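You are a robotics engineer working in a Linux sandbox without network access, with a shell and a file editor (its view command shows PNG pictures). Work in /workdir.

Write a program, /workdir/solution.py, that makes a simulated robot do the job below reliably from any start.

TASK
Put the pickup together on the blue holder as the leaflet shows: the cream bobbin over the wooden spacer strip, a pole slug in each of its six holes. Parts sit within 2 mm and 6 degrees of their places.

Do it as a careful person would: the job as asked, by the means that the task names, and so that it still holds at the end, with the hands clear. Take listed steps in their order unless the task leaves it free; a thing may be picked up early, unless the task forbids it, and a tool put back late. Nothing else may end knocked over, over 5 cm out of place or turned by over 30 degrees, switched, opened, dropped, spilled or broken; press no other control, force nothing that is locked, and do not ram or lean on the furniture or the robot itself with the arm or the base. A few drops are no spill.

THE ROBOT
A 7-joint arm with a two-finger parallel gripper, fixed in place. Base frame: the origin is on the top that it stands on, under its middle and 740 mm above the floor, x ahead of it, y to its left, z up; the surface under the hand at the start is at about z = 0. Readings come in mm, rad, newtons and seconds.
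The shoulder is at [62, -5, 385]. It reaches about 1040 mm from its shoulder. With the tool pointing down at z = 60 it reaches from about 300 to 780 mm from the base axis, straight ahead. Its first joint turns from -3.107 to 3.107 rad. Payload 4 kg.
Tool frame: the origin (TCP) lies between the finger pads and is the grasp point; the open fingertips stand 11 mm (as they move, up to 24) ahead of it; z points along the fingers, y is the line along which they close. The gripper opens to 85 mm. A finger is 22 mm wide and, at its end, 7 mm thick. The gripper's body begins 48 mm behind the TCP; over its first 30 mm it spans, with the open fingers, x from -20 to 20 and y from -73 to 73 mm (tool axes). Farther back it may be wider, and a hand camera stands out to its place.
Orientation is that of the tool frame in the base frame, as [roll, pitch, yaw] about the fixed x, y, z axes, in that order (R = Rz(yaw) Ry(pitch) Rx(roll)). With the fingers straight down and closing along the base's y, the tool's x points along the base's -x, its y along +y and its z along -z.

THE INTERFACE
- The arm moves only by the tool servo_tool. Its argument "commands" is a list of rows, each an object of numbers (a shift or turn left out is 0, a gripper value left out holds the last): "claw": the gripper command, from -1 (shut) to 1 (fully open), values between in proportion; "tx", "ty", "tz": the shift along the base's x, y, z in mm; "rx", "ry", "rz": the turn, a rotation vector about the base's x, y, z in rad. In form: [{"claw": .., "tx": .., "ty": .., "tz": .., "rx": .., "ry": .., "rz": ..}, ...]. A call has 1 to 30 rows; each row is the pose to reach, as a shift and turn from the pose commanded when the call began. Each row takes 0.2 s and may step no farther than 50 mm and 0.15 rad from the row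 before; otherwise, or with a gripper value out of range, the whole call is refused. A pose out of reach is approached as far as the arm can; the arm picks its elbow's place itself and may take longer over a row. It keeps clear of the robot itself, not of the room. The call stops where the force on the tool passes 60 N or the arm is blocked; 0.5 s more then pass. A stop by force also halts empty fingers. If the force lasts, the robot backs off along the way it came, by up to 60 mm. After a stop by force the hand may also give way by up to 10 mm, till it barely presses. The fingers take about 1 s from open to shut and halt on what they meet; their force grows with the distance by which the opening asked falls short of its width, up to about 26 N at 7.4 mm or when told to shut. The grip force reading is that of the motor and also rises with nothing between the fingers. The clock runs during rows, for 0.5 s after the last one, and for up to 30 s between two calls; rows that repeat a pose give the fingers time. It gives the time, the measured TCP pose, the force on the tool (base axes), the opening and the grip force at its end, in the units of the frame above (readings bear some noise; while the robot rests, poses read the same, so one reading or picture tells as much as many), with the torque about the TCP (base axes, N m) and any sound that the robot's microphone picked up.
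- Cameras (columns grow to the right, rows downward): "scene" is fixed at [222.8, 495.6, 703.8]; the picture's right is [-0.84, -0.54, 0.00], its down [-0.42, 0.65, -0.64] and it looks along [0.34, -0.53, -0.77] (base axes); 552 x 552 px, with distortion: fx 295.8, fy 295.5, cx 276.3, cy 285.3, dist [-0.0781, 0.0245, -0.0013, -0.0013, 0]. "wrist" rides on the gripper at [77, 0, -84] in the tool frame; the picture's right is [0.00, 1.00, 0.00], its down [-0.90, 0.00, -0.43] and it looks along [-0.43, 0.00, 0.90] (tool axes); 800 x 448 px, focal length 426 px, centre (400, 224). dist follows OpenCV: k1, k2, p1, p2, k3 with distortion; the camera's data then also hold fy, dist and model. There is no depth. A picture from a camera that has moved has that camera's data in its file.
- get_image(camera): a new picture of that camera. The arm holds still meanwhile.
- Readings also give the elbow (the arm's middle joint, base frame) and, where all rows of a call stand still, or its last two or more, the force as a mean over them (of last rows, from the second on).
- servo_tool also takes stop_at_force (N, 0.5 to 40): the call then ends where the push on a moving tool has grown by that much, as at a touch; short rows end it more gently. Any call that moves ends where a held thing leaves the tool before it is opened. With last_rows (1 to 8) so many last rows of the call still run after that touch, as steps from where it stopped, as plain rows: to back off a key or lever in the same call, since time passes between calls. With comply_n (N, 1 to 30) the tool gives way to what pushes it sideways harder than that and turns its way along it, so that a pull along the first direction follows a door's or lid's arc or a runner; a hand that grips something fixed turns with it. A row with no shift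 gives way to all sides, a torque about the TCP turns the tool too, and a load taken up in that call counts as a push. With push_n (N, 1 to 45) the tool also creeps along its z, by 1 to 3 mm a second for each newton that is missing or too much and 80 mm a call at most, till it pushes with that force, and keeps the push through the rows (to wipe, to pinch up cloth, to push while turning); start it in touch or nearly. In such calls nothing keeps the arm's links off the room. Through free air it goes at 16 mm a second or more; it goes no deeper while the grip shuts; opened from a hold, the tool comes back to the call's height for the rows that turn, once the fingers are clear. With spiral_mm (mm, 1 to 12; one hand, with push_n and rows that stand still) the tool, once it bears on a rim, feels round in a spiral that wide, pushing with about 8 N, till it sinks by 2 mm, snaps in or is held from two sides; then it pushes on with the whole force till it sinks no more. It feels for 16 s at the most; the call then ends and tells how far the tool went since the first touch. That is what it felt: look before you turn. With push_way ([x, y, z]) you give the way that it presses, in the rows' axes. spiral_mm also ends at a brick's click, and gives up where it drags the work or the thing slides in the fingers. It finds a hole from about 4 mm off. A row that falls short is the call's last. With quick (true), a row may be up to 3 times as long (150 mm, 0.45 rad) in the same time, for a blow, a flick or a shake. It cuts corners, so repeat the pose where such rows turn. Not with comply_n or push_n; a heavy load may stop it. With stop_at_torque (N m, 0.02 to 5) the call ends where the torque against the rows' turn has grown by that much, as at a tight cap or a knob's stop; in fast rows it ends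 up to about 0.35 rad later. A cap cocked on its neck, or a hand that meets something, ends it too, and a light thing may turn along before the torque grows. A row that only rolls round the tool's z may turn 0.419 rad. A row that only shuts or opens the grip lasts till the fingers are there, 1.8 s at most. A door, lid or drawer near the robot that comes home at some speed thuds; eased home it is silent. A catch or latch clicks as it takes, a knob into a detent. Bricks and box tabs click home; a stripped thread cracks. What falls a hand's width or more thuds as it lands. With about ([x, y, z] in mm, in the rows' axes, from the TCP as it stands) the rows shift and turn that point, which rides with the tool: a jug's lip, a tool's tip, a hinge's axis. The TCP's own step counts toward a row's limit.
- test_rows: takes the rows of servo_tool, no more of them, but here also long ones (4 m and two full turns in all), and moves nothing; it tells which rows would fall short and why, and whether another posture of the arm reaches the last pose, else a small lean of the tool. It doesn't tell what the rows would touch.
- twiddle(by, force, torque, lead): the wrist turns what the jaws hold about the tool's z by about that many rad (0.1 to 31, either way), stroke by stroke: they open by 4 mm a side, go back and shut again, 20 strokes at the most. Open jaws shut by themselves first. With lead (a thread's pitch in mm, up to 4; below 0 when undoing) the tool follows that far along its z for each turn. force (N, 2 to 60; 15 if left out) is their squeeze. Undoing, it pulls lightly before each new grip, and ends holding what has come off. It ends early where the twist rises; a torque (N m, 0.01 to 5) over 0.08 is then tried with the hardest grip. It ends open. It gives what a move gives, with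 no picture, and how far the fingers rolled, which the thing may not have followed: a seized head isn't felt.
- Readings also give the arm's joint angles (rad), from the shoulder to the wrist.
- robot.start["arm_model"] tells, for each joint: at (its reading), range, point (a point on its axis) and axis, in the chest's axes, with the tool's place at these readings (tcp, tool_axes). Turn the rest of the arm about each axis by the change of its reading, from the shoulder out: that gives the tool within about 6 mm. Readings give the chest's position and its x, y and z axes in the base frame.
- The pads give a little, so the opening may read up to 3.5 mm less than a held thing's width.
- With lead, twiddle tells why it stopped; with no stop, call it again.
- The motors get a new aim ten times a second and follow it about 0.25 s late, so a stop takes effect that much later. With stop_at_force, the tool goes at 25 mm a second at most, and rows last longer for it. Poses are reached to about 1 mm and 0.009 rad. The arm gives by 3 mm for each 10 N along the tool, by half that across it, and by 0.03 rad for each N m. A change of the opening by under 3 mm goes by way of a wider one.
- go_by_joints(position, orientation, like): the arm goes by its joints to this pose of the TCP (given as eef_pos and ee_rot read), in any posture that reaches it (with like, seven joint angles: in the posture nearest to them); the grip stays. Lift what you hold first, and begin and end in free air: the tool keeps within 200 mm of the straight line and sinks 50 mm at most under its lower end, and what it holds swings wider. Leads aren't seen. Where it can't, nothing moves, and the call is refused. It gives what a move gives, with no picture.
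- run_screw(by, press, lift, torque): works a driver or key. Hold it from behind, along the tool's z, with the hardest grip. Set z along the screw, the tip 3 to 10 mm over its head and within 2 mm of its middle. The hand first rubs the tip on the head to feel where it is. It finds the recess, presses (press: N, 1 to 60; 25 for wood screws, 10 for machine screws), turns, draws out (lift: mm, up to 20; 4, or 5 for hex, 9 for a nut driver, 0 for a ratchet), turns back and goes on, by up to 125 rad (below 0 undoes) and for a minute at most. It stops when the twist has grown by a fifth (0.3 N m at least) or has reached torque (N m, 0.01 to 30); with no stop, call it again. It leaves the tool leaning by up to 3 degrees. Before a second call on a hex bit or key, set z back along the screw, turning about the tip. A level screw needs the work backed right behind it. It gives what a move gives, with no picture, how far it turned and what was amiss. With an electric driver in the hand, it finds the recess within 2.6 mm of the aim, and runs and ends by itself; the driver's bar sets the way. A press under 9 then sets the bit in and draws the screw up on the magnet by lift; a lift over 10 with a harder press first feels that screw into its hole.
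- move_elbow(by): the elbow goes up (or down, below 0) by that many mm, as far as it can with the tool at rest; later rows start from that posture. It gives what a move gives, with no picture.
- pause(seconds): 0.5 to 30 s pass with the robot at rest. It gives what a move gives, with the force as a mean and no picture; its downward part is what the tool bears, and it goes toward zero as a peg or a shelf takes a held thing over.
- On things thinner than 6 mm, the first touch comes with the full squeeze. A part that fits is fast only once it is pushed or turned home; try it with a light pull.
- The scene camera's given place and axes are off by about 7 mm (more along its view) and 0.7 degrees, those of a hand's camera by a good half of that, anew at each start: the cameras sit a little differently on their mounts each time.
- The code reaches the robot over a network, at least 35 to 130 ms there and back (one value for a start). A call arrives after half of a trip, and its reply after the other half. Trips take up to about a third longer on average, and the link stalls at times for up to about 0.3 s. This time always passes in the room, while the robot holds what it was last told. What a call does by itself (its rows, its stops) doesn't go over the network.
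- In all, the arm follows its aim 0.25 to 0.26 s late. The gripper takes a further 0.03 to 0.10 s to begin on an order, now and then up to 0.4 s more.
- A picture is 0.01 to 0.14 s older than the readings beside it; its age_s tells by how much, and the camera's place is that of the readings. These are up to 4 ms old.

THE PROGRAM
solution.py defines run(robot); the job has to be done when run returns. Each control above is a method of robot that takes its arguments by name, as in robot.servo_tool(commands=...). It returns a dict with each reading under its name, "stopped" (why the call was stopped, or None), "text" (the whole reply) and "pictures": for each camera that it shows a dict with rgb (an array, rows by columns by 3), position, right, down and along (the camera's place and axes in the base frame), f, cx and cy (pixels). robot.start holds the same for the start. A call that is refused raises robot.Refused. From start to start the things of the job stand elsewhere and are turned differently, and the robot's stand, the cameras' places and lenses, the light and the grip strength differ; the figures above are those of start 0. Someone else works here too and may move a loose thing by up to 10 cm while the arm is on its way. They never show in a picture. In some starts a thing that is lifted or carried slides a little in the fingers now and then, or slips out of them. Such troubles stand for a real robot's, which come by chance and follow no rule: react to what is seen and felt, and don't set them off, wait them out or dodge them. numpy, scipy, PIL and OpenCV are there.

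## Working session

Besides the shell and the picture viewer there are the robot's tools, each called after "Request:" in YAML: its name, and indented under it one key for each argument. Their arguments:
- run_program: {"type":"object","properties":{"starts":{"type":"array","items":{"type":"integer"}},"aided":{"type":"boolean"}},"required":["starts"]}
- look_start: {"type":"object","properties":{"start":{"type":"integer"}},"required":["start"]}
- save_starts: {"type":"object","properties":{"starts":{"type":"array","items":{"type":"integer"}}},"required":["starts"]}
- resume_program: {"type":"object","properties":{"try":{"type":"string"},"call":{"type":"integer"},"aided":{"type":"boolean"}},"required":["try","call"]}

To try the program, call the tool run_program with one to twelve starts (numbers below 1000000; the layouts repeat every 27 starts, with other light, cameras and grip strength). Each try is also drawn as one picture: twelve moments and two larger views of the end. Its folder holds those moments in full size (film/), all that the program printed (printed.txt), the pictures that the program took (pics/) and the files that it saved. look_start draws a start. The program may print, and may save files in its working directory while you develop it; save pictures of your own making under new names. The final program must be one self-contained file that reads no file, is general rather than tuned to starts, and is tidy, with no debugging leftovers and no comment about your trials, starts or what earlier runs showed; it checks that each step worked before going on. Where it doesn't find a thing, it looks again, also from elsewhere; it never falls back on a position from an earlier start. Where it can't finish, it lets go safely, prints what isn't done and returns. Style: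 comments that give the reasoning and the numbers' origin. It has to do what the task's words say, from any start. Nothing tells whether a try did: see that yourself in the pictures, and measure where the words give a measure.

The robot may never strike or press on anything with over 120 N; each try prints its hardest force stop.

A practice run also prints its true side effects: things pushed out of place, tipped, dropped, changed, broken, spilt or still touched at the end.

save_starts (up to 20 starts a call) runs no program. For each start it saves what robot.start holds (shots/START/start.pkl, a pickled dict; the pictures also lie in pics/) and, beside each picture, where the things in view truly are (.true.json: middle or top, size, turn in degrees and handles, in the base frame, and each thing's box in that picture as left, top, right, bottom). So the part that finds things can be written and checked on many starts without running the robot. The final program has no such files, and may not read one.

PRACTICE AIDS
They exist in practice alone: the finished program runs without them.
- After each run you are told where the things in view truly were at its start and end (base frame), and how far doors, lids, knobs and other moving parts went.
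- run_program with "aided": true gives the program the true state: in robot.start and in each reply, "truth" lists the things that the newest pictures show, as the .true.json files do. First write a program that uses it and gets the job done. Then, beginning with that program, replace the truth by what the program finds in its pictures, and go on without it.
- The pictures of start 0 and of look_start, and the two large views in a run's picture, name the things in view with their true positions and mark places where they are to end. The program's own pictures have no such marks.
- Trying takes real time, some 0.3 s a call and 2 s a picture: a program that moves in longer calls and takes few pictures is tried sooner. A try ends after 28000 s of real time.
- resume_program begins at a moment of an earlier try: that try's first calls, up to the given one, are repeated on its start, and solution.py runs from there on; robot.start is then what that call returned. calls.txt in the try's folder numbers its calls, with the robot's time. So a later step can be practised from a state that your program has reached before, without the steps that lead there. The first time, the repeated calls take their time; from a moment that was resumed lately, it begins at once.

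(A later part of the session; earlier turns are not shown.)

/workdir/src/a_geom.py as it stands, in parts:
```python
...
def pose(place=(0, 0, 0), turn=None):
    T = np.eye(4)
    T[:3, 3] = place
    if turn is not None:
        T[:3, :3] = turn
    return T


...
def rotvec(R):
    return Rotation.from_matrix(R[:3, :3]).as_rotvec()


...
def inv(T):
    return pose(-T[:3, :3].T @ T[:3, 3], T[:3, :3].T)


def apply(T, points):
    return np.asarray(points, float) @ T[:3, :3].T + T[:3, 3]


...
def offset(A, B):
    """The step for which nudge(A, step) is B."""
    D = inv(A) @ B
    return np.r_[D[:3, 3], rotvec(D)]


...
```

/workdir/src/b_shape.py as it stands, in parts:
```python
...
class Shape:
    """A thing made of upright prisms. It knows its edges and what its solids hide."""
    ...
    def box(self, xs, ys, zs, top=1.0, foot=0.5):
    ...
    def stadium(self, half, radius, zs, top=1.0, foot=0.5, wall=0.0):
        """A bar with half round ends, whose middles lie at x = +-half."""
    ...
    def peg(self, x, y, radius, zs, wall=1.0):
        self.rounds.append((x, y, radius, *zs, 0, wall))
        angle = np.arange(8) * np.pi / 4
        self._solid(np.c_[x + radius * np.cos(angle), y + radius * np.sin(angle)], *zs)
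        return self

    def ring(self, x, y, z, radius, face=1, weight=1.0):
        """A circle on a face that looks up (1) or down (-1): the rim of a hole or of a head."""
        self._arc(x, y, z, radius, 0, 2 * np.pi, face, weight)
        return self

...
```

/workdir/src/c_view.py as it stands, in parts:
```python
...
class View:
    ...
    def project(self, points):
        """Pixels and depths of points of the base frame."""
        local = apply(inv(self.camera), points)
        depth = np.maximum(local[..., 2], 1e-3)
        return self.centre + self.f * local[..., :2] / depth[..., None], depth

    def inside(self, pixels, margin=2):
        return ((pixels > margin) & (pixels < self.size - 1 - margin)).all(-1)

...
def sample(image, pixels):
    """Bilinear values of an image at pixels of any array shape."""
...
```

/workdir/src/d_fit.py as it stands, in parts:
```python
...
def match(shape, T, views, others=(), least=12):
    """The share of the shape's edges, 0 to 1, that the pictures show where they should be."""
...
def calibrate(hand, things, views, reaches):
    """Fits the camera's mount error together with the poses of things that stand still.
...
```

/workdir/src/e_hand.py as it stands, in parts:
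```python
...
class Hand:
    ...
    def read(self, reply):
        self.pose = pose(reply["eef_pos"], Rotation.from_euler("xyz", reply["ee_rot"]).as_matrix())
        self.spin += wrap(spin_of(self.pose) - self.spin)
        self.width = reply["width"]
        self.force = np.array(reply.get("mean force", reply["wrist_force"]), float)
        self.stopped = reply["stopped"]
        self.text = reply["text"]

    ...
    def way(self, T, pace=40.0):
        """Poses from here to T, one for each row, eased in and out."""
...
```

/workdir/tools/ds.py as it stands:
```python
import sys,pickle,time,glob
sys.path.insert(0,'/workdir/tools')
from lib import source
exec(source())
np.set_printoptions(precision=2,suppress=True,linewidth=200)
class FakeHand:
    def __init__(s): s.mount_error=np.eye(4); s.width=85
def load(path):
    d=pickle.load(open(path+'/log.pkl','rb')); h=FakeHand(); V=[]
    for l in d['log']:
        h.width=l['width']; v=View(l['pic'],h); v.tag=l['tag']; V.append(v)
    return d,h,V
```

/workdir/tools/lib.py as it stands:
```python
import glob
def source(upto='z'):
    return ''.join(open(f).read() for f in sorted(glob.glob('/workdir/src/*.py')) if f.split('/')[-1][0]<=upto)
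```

View /tmp/m1.png

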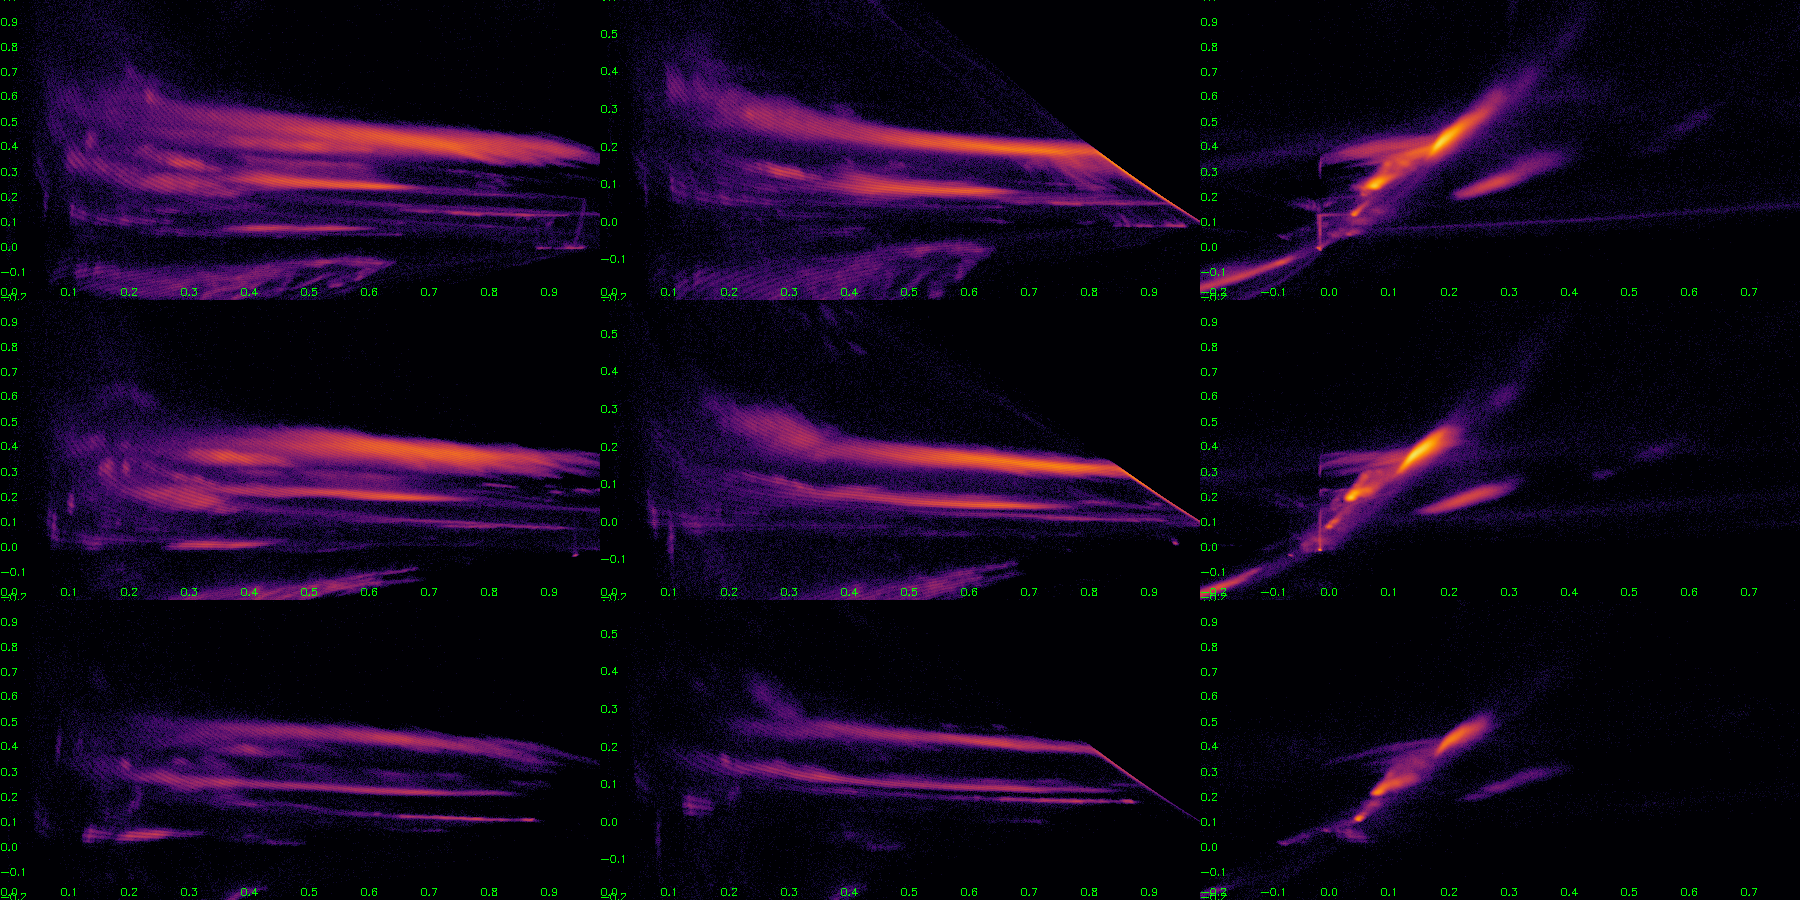

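```bash
cd /workdir; cat > src/f_parts.py <<'E'


# ---------------------------------------------------------------------------------------------
# The parts. All sizes were measured with the hand camera, by fitting these models to close
# pictures from several sides. Each part's origin is the middle of its underside, x its long way.
# ---------------------------------------------------------------------------------------------

BOARD_TOP = 8.7
HOLDER_TOP = 16.0
PIN_X, PIN_Y = 31.0, 9.6                  # the baseplate's four brass pins
PLATE_TOP = 10.0
HOLE_XS = 10.0 * (np.arange(6) - 2.5)     # a bobbin's poles
SLUG_RADIUS, SLUG_LENGTH = 2.4, 14.0


def holder_shape():
    # Its edges are bevelled, so that they show 0.3 mm inside the 112 x 60 mm block.
    shape = Shape(3.0).box((-55.7, 55.7), (-29.7, 29.7), (0, HOLDER_TOP))
    for s in (1, -1):
        shape.peg(s * 41, 0, 1.9, (HOLDER_TOP, HOLDER_TOP + 5))
    return shape


def board_shape():
    """What is fixed round the holder, in its frame: board, brown rack and four wooden rests."""
    shape = Shape(6.0).box((-210, 210), (-90, 90), (-BOARD_TOP, 0))
    shape.box((85, 185), (-55, 15), (0, 4))
    for x, y in ((-165, 64), (-115, 64), (-160, 20), (-120, 20)):
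        shape.box((x - 2.5, x + 2.5), (y - 12, y + 12), (0, 8))
    return shape


def baseplate_shape():
    """The dark keeper bar lies on its -y side."""
    shape = Shape().box((-35.1, 35.1), (-18.9, 18.9), (PLATE_TOP - 1.5, PLATE_TOP), foot=0)
    shape.box((-34.9, 34.9), (-12.7, -6.6), (PLATE_TOP, PLATE_TOP + 3.9))
    for s in (1, -1):
        shape.box((s * 35, s * 47.4), (-6.9, 6.9), (0, 1.9), foot=0)
        shape.box((s * 33.5, s * 35), (-6.9, 6.9), (0, PLATE_TOP - 1.5), 0, 0)
        shape.ring(s * 41, 0, 1.9, 2.6)
        shape.box((s * 29, s * 32.5), (-4.9, 4.9), (PLATE_TOP, PLATE_TOP + 3), 0.6, 0.2)
        shape.peg(s * PIN_X, PIN_Y, 1.3, (PLATE_TOP, 21))
        shape.peg(s * PIN_X, -PIN_Y, 1.3, (PLATE_TOP + 3.9, 21))
    return shape


def spacer_shape():
    shape = Shape().box((-35, 35), (-3.1, 3.1), (0, 4))
    for s in (1, -1):
        shape.ring(s * PIN_X, 0, 4, 1.87).ring(s * PIN_X, 0, 0, 1.87, -1)
    return shape


def magnet_shape():
    return Shape().box((-27.95, 27.95), (-6, 6), (0, 3.9))


def bobbin_shape(screws):
    shape = Shape().stadium(26.65, 9.25, (11, 12), foot=0).stadium(26.65, 9.25, (0, 1), 0, 0.3)
    shape.stadium(26.65, 8.6, (1, 11), 0, 0, wall=1)
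    for z, face in ((12, 1), (0, -1)):
        for x in (PIN_X, -PIN_X):
            shape.ring(x, 0, z, 1.75, face, 0.4 if screws else 1)
        for x in HOLE_XS:
            if not screws:
                shape.ring(x, 0, z, 2.6, face)
            elif face > 0:
                shape.ring(x, 0, 13.4, 2.6).peg(x, 0, 2.4, (12, 13.3), wall=0)
    return shape


def slug_shape():
    shape = Shape(1.2).peg(0, 0, SLUG_RADIUS, (0.3, SLUG_LENGTH - 0.4))
    return shape.ring(0, 0, SLUG_LENGTH - 0.3, 2.3).ring(0, 0, 0.3, 2.3, -1)


HOLDER, BOARD = holder_shape(), board_shape()
E
cat > /tmp/t.py <<'E'
exec(open('/workdir/tools/ds.py').read())
d,h,V=load('/workdir/runs/012_start3')
H=d['B']@pose((0,0,BOARD_TOP))
cal=[v for v in V if v.tag=='cal']
t=time.time()
H,=calibrate(h,[(HOLDER,H)],cal,(25,20,14,10,7,5,3,2,1.5,1.5)); print(time.time()-t,offset(np.eye(4),h.mount_error)*[1,1,1,1e3,1e3,1e3],H[:3,3],rotvec(inv(d['B'])@H)*1000,match(HOLDER,H,cal))
H,=calibrate(h,[(HOLDER,H)],V,(3,2,1.5,1.5)); print(time.time()-t,offset(np.eye(4),h.mount_error)*[1,1,1,1e3,1e3,1e3],H[:3,3],rotvec(inv(d['B'])@H)*1000,match(HOLDER,H,V))
def ortho(z,x0,x1,y0,y1,sc):
    X,Y=np.meshgrid(np.arange(x0,x1,1/sc),np.arange(y1,y0,-1/sc)); P=apply(H,np.dstack([X,Y,0*X+z])); S=[]
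    for v in V[6:]:
        px,_=v.project(P); c=sample(v.image,px); c[~v.inside(px)|(px[...,1]>290)]=np.nan; S.append(c)
    im=(np.nan_to_num(np.nanmedian(S,0))*255).astype(np.uint8)[...,::-1].copy()
    for x in range(x0,x1,10): cv2.line(im,((x-x0)*sc,0),((x-x0)*sc,8),(0,0,255)); cv2.putText(im,str(x),((x-x0)*sc,18),0,.35,(0,0,255))
    for y in range(y0,y1,10): cv2.line(im,(0,(y1-y)*sc),(8,(y1-y)*sc),(0,0,255)); cv2.putText(im,str(y),(10,(y1-y)*sc),0,.35,(0,0,255))
    return im
cv2.imwrite('/tmp/m1.png',np.hstack([ortho(8,-180,-100,-50,90,5),ortho(4,70,220,-100,40,5)]))
E
python3 /tmp/t.py 2>&1 | grep -v -i nan
```

```text
0.1429898738861084 [ 5.39 -0.34 -8.49 -7.53  6.51 -0.84] [519.96 394.97   9.13] [ 4.9  -3.97 -3.88] 0.6706510797104894
0.37632226943969727 [ 4.86  0.91 -7.94 -0.79  8.91 -3.55] [520.01 394.79   8.8 ] [12.24 -4.78 -0.12] 0.6527228535210442
```

View /tmp/m1.png

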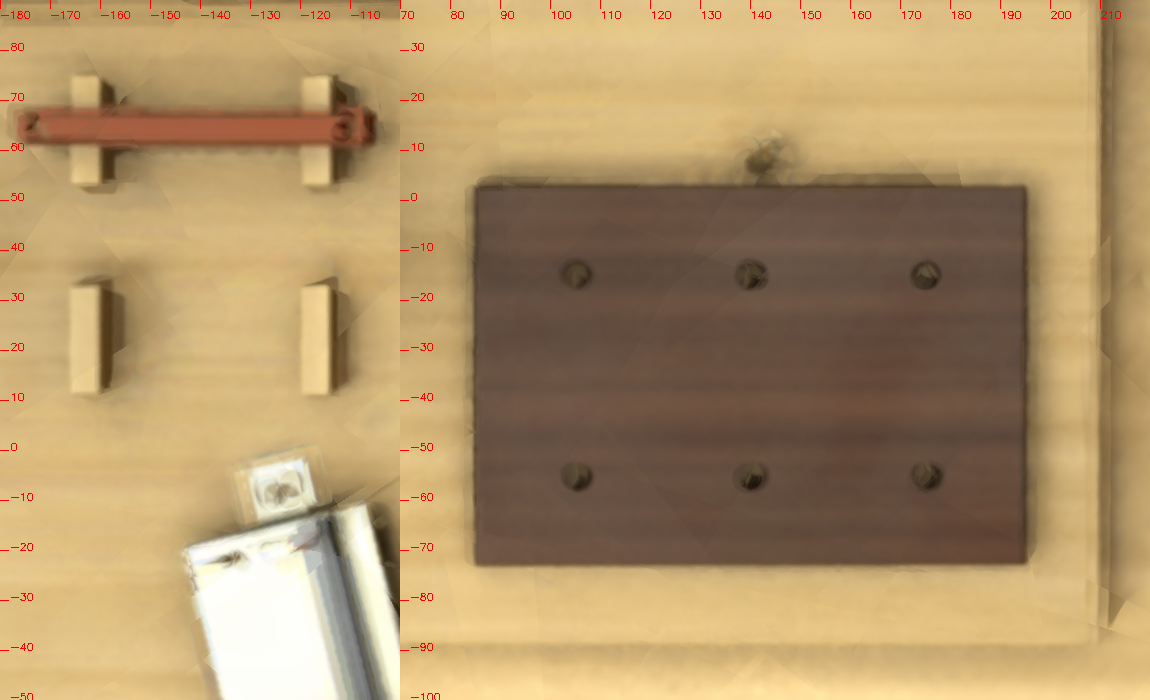

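```bash
cd /workdir; ls; ls src tools runs; wc -l src/*.py tools/*
```

```text
__pycache__
pics
runs
shots
solution.py
src
start0
tools
runs:
002_start1
004_start4
005_start4
006_start4
007_start5
008_start5
009_start5
010_start5
011_start5
012_start0
012_start3
012_start4

src:
a_geom.py
b_shape.py
c_view.py
d_fit.py
e_hand.py
f_parts.py

tools:
dataset_run.py
devlib.py
ds.py
geo0.py
geo1.py
lib.py
mk.sh
montage.py
   83 src/a_geom.py
  124 src/b_shape.py
  109 src/c_view.py
   59 src/d_fit.py
  133 src/e_hand.py
   77 src/f_parts.py
   45 tools/dataset_run.py
   28 tools/devlib.py
   12 tools/ds.py
   20 tools/geo0.py
   88 tools/geo1.py
    3 tools/lib.py
    3 tools/mk.sh
   13 tools/montage.py
  797 total
```

```bash
cd /workdir; cat src/a_geom.py src/b_shape.py src/c_view.py
```

```text
from functools import cached_property

import cv2
import numpy as np
from scipy import ndimage
from scipy.spatial.transform import Rotation

UP = np.array([0.0, 0.0, 1.0])


# ---------------------------------------------------------------------------------------------
# Poses are 4 x 4 matrices in mm.
# ---------------------------------------------------------------------------------------------

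def pose(place=(0, 0, 0), turn=None):
    T = np.eye(4)
    T[:3, 3] = place
    if turn is not None:
        T[:3, :3] = turn
    return T


def rot(vector):
    return Rotation.from_rotvec(np.asarray(vector, float)).as_matrix()


def rotvec(R):
    return Rotation.from_matrix(R[:3, :3]).as_rotvec()


def rot_x(angle):
    return rot([angle, 0, 0])


def rot_y(angle):
    return rot([0, angle, 0])


def rot_z(angle):
    return rot([0, 0, angle])


def inv(T):
    return pose(-T[:3, :3].T @ T[:3, 3], T[:3, :3].T)


def apply(T, points):
    return np.asarray(points, float) @ T[:3, :3].T + T[:3, 3]


def nudge(T, step):
    """T shifted by step[:3] and turned by step[3:], both in its own axes."""
    return T @ pose(step[:3], rot(step[3:]))


def offset(A, B):
    """The step for which nudge(A, step) is B."""
    D = inv(A) @ B
    return np.r_[D[:3, 3], rotvec(D)]


def unit(v):
    v = np.asarray(v, float)
    return v / (np.linalg.norm(v, axis=-1, keepdims=True) + 1e-12)


def wrap(angle):
    return (angle + np.pi) % (2 * np.pi) - np.pi


def swing(a, b):
    """The least turn that takes the direction a to the direction b."""
    axis = np.cross(a, b)
    return rot(unit(axis) * np.arctan2(np.linalg.norm(axis), np.dot(a, b)))


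def heading(T):
    return np.arctan2(T[1, 0], T[0, 0])


def lean(T):
    """Angle between a thing's own z and the vertical."""
    return np.arccos(np.clip(T[2, 2], -1, 1))


# ---------------------------------------------------------------------------------------------
# Shapes: wire models whose edges are matched with the edges in the pictures.
# ---------------------------------------------------------------------------------------------

class Shape:
    """A thing made of upright prisms. It knows its edges and what its solids hide."""

    PLANES = 14  # every solid is kept as this many half spaces, so that all are tested at once

    def __init__(self, spacing=2.0):
        self.spacing = spacing
        self.edges = np.zeros((0, 13))  # point, tangent, the normals of both faces, weight
        self.rounds = []                # upright round walls, whose outline depends on the view
        self.solids = np.zeros((0, self.PLANES, 4))
        self.corners = np.zeros((0, 3))

    def _edge(self, points, tangents, normal_a, normal_b, weight):
        columns = np.broadcast_arrays(points, tangents, normal_a, normal_b)
        rows = np.c_[np.hstack(columns), np.full(len(points), weight)]
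        self.edges = np.vstack([self.edges, rows])

    def _line(self, a, b, normal_a, normal_b, weight):
        a, b = np.asarray(a, float), np.asarray(b, float)
        count = int(np.linalg.norm(b - a) / self.spacing + 0.73)
        if count and weight:
            share = (np.arange(count)[:, None] + 0.5) / count
            self._edge(a + share * (b - a), unit(b - a), np.asarray(normal_a, float),
                       np.asarray(normal_b, float), weight)

    def _arc(self, x, y, z, radius, start, span, face, weight):
        count = max(10, int(radius * span / self.spacing + 0.73))
        angle = start + span * (np.arange(count) + 0.5) / count
        out = np.c_[np.cos(angle), np.sin(angle), 0 * angle]
        if weight:
            self._edge([x, y, z] + radius * out, np.cross(UP, out), face * UP,
                       out if span < 6 else face * UP, weight)

    def _solid(self, outline, z0, z1):
        """outline: the corners of a convex polygon, anticlockwise."""
        outline = np.asarray(outline, float)
        normals = unit((np.roll(outline, -1, 0) - outline) @ [[0, -1], [1, 0]])
        planes = np.c_[normals, np.zeros(len(normals)), (normals * outline).sum(1)]
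        planes = np.vstack([planes, [0, 0, -1, -z0]] + [[0, 0, 1, z1]] * self.PLANES)
        self.solids = np.concatenate([self.solids, planes[None, :self.PLANES]])
        for z in (z0, z1):
            self.corners = np.vstack([self.corners, np.c_[outline, np.full(len(outline), z)]])

    def box(self, xs, ys, zs, top=1.0, foot=0.5):
        (x0, x1), (y0, y1), (z0, z1) = sorted(xs), sorted(ys), zs
        outline = [(x0, y0), (x1, y0), (x1, y1), (x0, y1)]
        walls = [(0, -1, 0), (1, 0, 0), (0, 1, 0), (-1, 0, 0)]
        for k in range(4):
            a, b = outline[k], outline[(k + 1) % 4]
            self._line((*a, z1), (*b, z1), UP, walls[k], top)
            self._line((*a, z0), (*b, z0), -UP, walls[k], foot)
            self._line((*a, z0), (*a, z1), walls[k - 1], walls[k], foot)
        self._solid(outline, z0, z1)
        return self

    def stadium(self, half, radius, zs, top=1.0, foot=0.5, wall=0.0):
        """A bar with half round ends, whose middles lie at x = +-half."""
        for z, face, weight in ((zs[1], 1, top), (zs[0], -1, foot)):
            for s in (1, -1):
                self._line((-half, s * radius, z), (half, s * radius, z), face * UP, (0, s, 0),
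                           weight)
                self._arc(s * half, 0, z, radius, -s * np.pi / 2, np.pi, face, weight)
        if wall:
            self.rounds += [(s * half, 0, radius, *zs, s, wall) for s in (1, -1)]
        angle = np.linspace(-np.pi / 2, np.pi / 2, 6)
        end = np.c_[half + radius * np.cos(angle), radius * np.sin(angle)]
        self._solid(np.vstack([end, -end]), *zs)
        return self

    def peg(self, x, y, radius, zs, wall=1.0):
        self.rounds.append((x, y, radius, *zs, 0, wall))
        angle = np.arange(8) * np.pi / 4
        self._solid(np.c_[x + radius * np.cos(angle), y + radius * np.sin(angle)], *zs)
        return self

    def ring(self, x, y, z, radius, face=1, weight=1.0):
        """A circle on a face that looks up (1) or down (-1): the rim of a hole or of a head."""
        self._arc(x, y, z, radius, 0, 2 * np.pi, face, weight)
        return self

    def outline(self, eye):
        """Points, tangents and weights of the edges that face an eye (given in own axes)."""
        to_eye = eye - self.edges[:, :3]
        facing = np.maximum((self.edges[:, 6:9] * to_eye).sum(1),
                            (self.edges[:, 9:12] * to_eye).sum(1)) > 0
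        rows = [self.edges[facing][:, [0, 1, 2, 3, 4, 5, 12]]]
        for x, y, radius, z0, z1, end, weight in self.rounds:
            far = np.hypot(eye[0] - x, eye[1] - y)
            if far < 1.5 * radius:
                continue
            count = max(2, int((z1 - z0) / min(self.spacing, 1.5) + 0.73))
            z = z0 + (z1 - z0) * (np.arange(count) + 0.5) / count
            for s in (1, -1):
                angle = np.arctan2(eye[1] - y, eye[0] - x) + s * np.arccos(radius / far)
                if end * np.cos(angle) >= 0:
                    row = np.tile([x + radius * np.cos(angle), y + radius * np.sin(angle), 0,
                                   0, 0, 1, weight], (count, 1))
                    row[:, 2] = z
                    rows.append(row)
        rows = np.vstack(rows)
        rows = rows[~self.hides(rows[:, :3], eye)]
        return rows[:, :3], rows[:, 3:6], rows[:, 6]

    def hides(self, points, eye, grow=-0.1):
        """Whether a solid, grown by so much, lies between each point and the eye (own axes)."""
        normals, limits = self.solids[..., :3], self.solids[..., 3] + grow
        room = limits - np.tensordot(points, normals, (1, 2))
        rate = room - (limits - normals @ eye)
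        with np.errstate(divide="ignore", invalid="ignore"):
            at = room / rate
        enters = np.where(rate < 0, at, 0).max(2).clip(0)
        leaves = np.where(rate > 0, at, np.where((rate == 0) & (room < 0), -1, 1)).min(2)
        return (enters < leaves.clip(None, 1)).any(1)

    def distance(self, points):
        """About how far the points (own axes) lie outside the solids; below 0 inside."""
        beyond = np.tensordot(points, self.solids[..., :3], (1, 2)) - self.solids[..., 3]
        return beyond.max(2).min(1)


# ---------------------------------------------------------------------------------------------
# Pictures of the hand camera, and the fit of a shape's pose to their edges.
# ---------------------------------------------------------------------------------------------

class View:
    """A picture of the hand camera. Its place is the given one times the mount's error."""

    def __init__(self, picture, hand):
        self.rgb = np.ascontiguousarray(picture["rgb"], np.uint8)
        axes = np.array([picture["right"], picture["down"], picture["along"]], float).T
        self.given = pose(picture["position"], Rotation.from_matrix(axes).as_matrix())
        self.f = picture["f"]
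        self.centre = np.array([picture["cx"], picture["cy"]], float) - 0.5
        self.size = np.array(self.rgb.shape[1::-1])
        self.hand = hand
        self.fingers = gripper_shape(hand.width)

    @cached_property
    def image(self):
        return cv2.GaussianBlur(self.rgb.astype(np.float32) / 255, (0, 0), 0.6)

    @property
    def tool(self):
        """The tool's pose; steadier than the pose among the readings."""
        return self.given @ inv(CAMERA)

    @property
    def camera(self):
        return self.given @ self.hand.mount_error

    def project(self, points):
        """Pixels and depths of points of the base frame."""
        local = apply(inv(self.camera), points)
        depth = np.maximum(local[..., 2], 1e-3)
        return self.centre + self.f * local[..., :2] / depth[..., None], depth

    def inside(self, pixels, margin=2):
        return ((pixels > margin) & (pixels < self.size - 1 - margin)).all(-1)

    def rays(self, pixels):
        local = np.c_[(np.atleast_2d(pixels) - self.centre) / self.f,
                      np.ones(len(np.atleast_2d(pixels)))]
        return unit(local @ self.camera[:3, :3].T)


def sample(image, pixels):
    """Bilinear values of an image at pixels of any array shape."""
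    flat = pixels.reshape(-1, 2).astype(np.float32)
    count = len(flat)
    flat = np.vstack([flat, np.zeros((-count % 1024, 2), np.float32)]).reshape(-1, 1024, 2)
    if not count:
        return np.zeros(pixels.shape[:-1] + image.shape[2:], image.dtype)
    values = cv2.remap(image, flat, None, cv2.INTER_LINEAR, borderMode=cv2.BORDER_REPLICATE)
    return values.reshape(-1, *image.shape[2:])[:count].reshape(pixels.shape[:-1] + image.shape[2:])


def edges_in_view(view, shape, T, others=()):
    """The shape's visible edge points: own and camera coordinates, pixels, normals, weights."""
    camera = view.camera
    to_camera = inv(camera) @ T
    points, tangents, weights = shape.outline(inv(to_camera)[:3, 3])
    local = apply(to_camera, points)
    depth = np.maximum(local[:, 2:], 1.0)
    pixels = view.centre + view.f * local[:, :2] / depth
    along = tangents @ to_camera[:3, :3].T
    along = along[:, :2] - local[:, :2] / depth * along[:, 2:]
    # An edge that points at the camera is only a dot.
    keep = view.inside(pixels, 3) & (local[:, 2] > 30) & (np.linalg.norm(along, axis=1) > 0.2)
    for other, place in (*others, (view.fingers, view.tool)):
        keep[keep] = ~other.hides(apply(inv(place) @ T, points[keep]),
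                                  apply(inv(place), camera[:3, 3]))
    normals = unit(along) @ [[0, 1], [-1, 0]]
    return points[keep], local[keep], pixels[keep], normals[keep], weights[keep]


def find_edges(view, pixels, normals, reach):
    """Looks along each normal for the colour step that is strong and near.

    Gives its distance in pixels and a weight from 0 (none) to 1 (a clear step).
    """
    steps = np.arange(-np.ceil(reach) - 1.5, np.ceil(reach) + 1.51, 0.5)
    line = pixels[:, None] + steps[:, None] * normals[:, None]
    aside = 0.8 * (normals @ [[0, 1], [-1, 0]])[:, None]
    colours = sum(sample(view.image, line + k * aside) for k in (-1, 0, 1)) / 3
    slope = np.linalg.norm(colours[:, 2:] - colours[:, :-2], axis=2)
    left, middle, right = slope[:, :-2], slope[:, 1:-1], slope[:, 2:]
    # Steps count in proportion to the light there; wood grain stays under about 0.04 a pixel.
    contrast = middle / (colours[:, 2:-2].mean(2) + 0.2)
    clear = contrast ** 2 / (contrast ** 2 + 0.1 ** 2)
    merit = np.sqrt(clear * np.minimum(contrast, 0.5)) * np.exp(-(steps[2:-2] / reach) ** 2)
    merit[(middle < left) | (middle <= right)] = 0
    row, best = np.arange(len(pixels)), merit.argmax(1)
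    left, middle, right = left[row, best], middle[row, best], right[row, best]
    fine = 0.25 * (right - left) / np.maximum(2 * middle - left - right, 1e-6)
    found = merit[row, best] > 0
    return np.where(found, steps[2:-2][best] + fine, 0), clear[row, best] * found


def edge_terms(view, shape, T, reach, others=()):
    """Misses (pixels), weights and their derivatives by a nudge of the thing and of the mount."""
    points, local, pixels, normals, weights = edges_in_view(view, shape, T, others)
    miss, clear = find_edges(view, pixels, normals, reach)
    by_local = np.c_[normals, -(normals * local[:, :2]).sum(1) / local[:, 2]]
    by_local *= view.f / local[:, 2:]
    by_own = by_local @ (inv(view.camera) @ T)[:3, :3]
    return (miss, weights, clear, np.c_[by_own, np.cross(points, by_own)],
            -np.c_[by_local, np.cross(local, by_local)])
```

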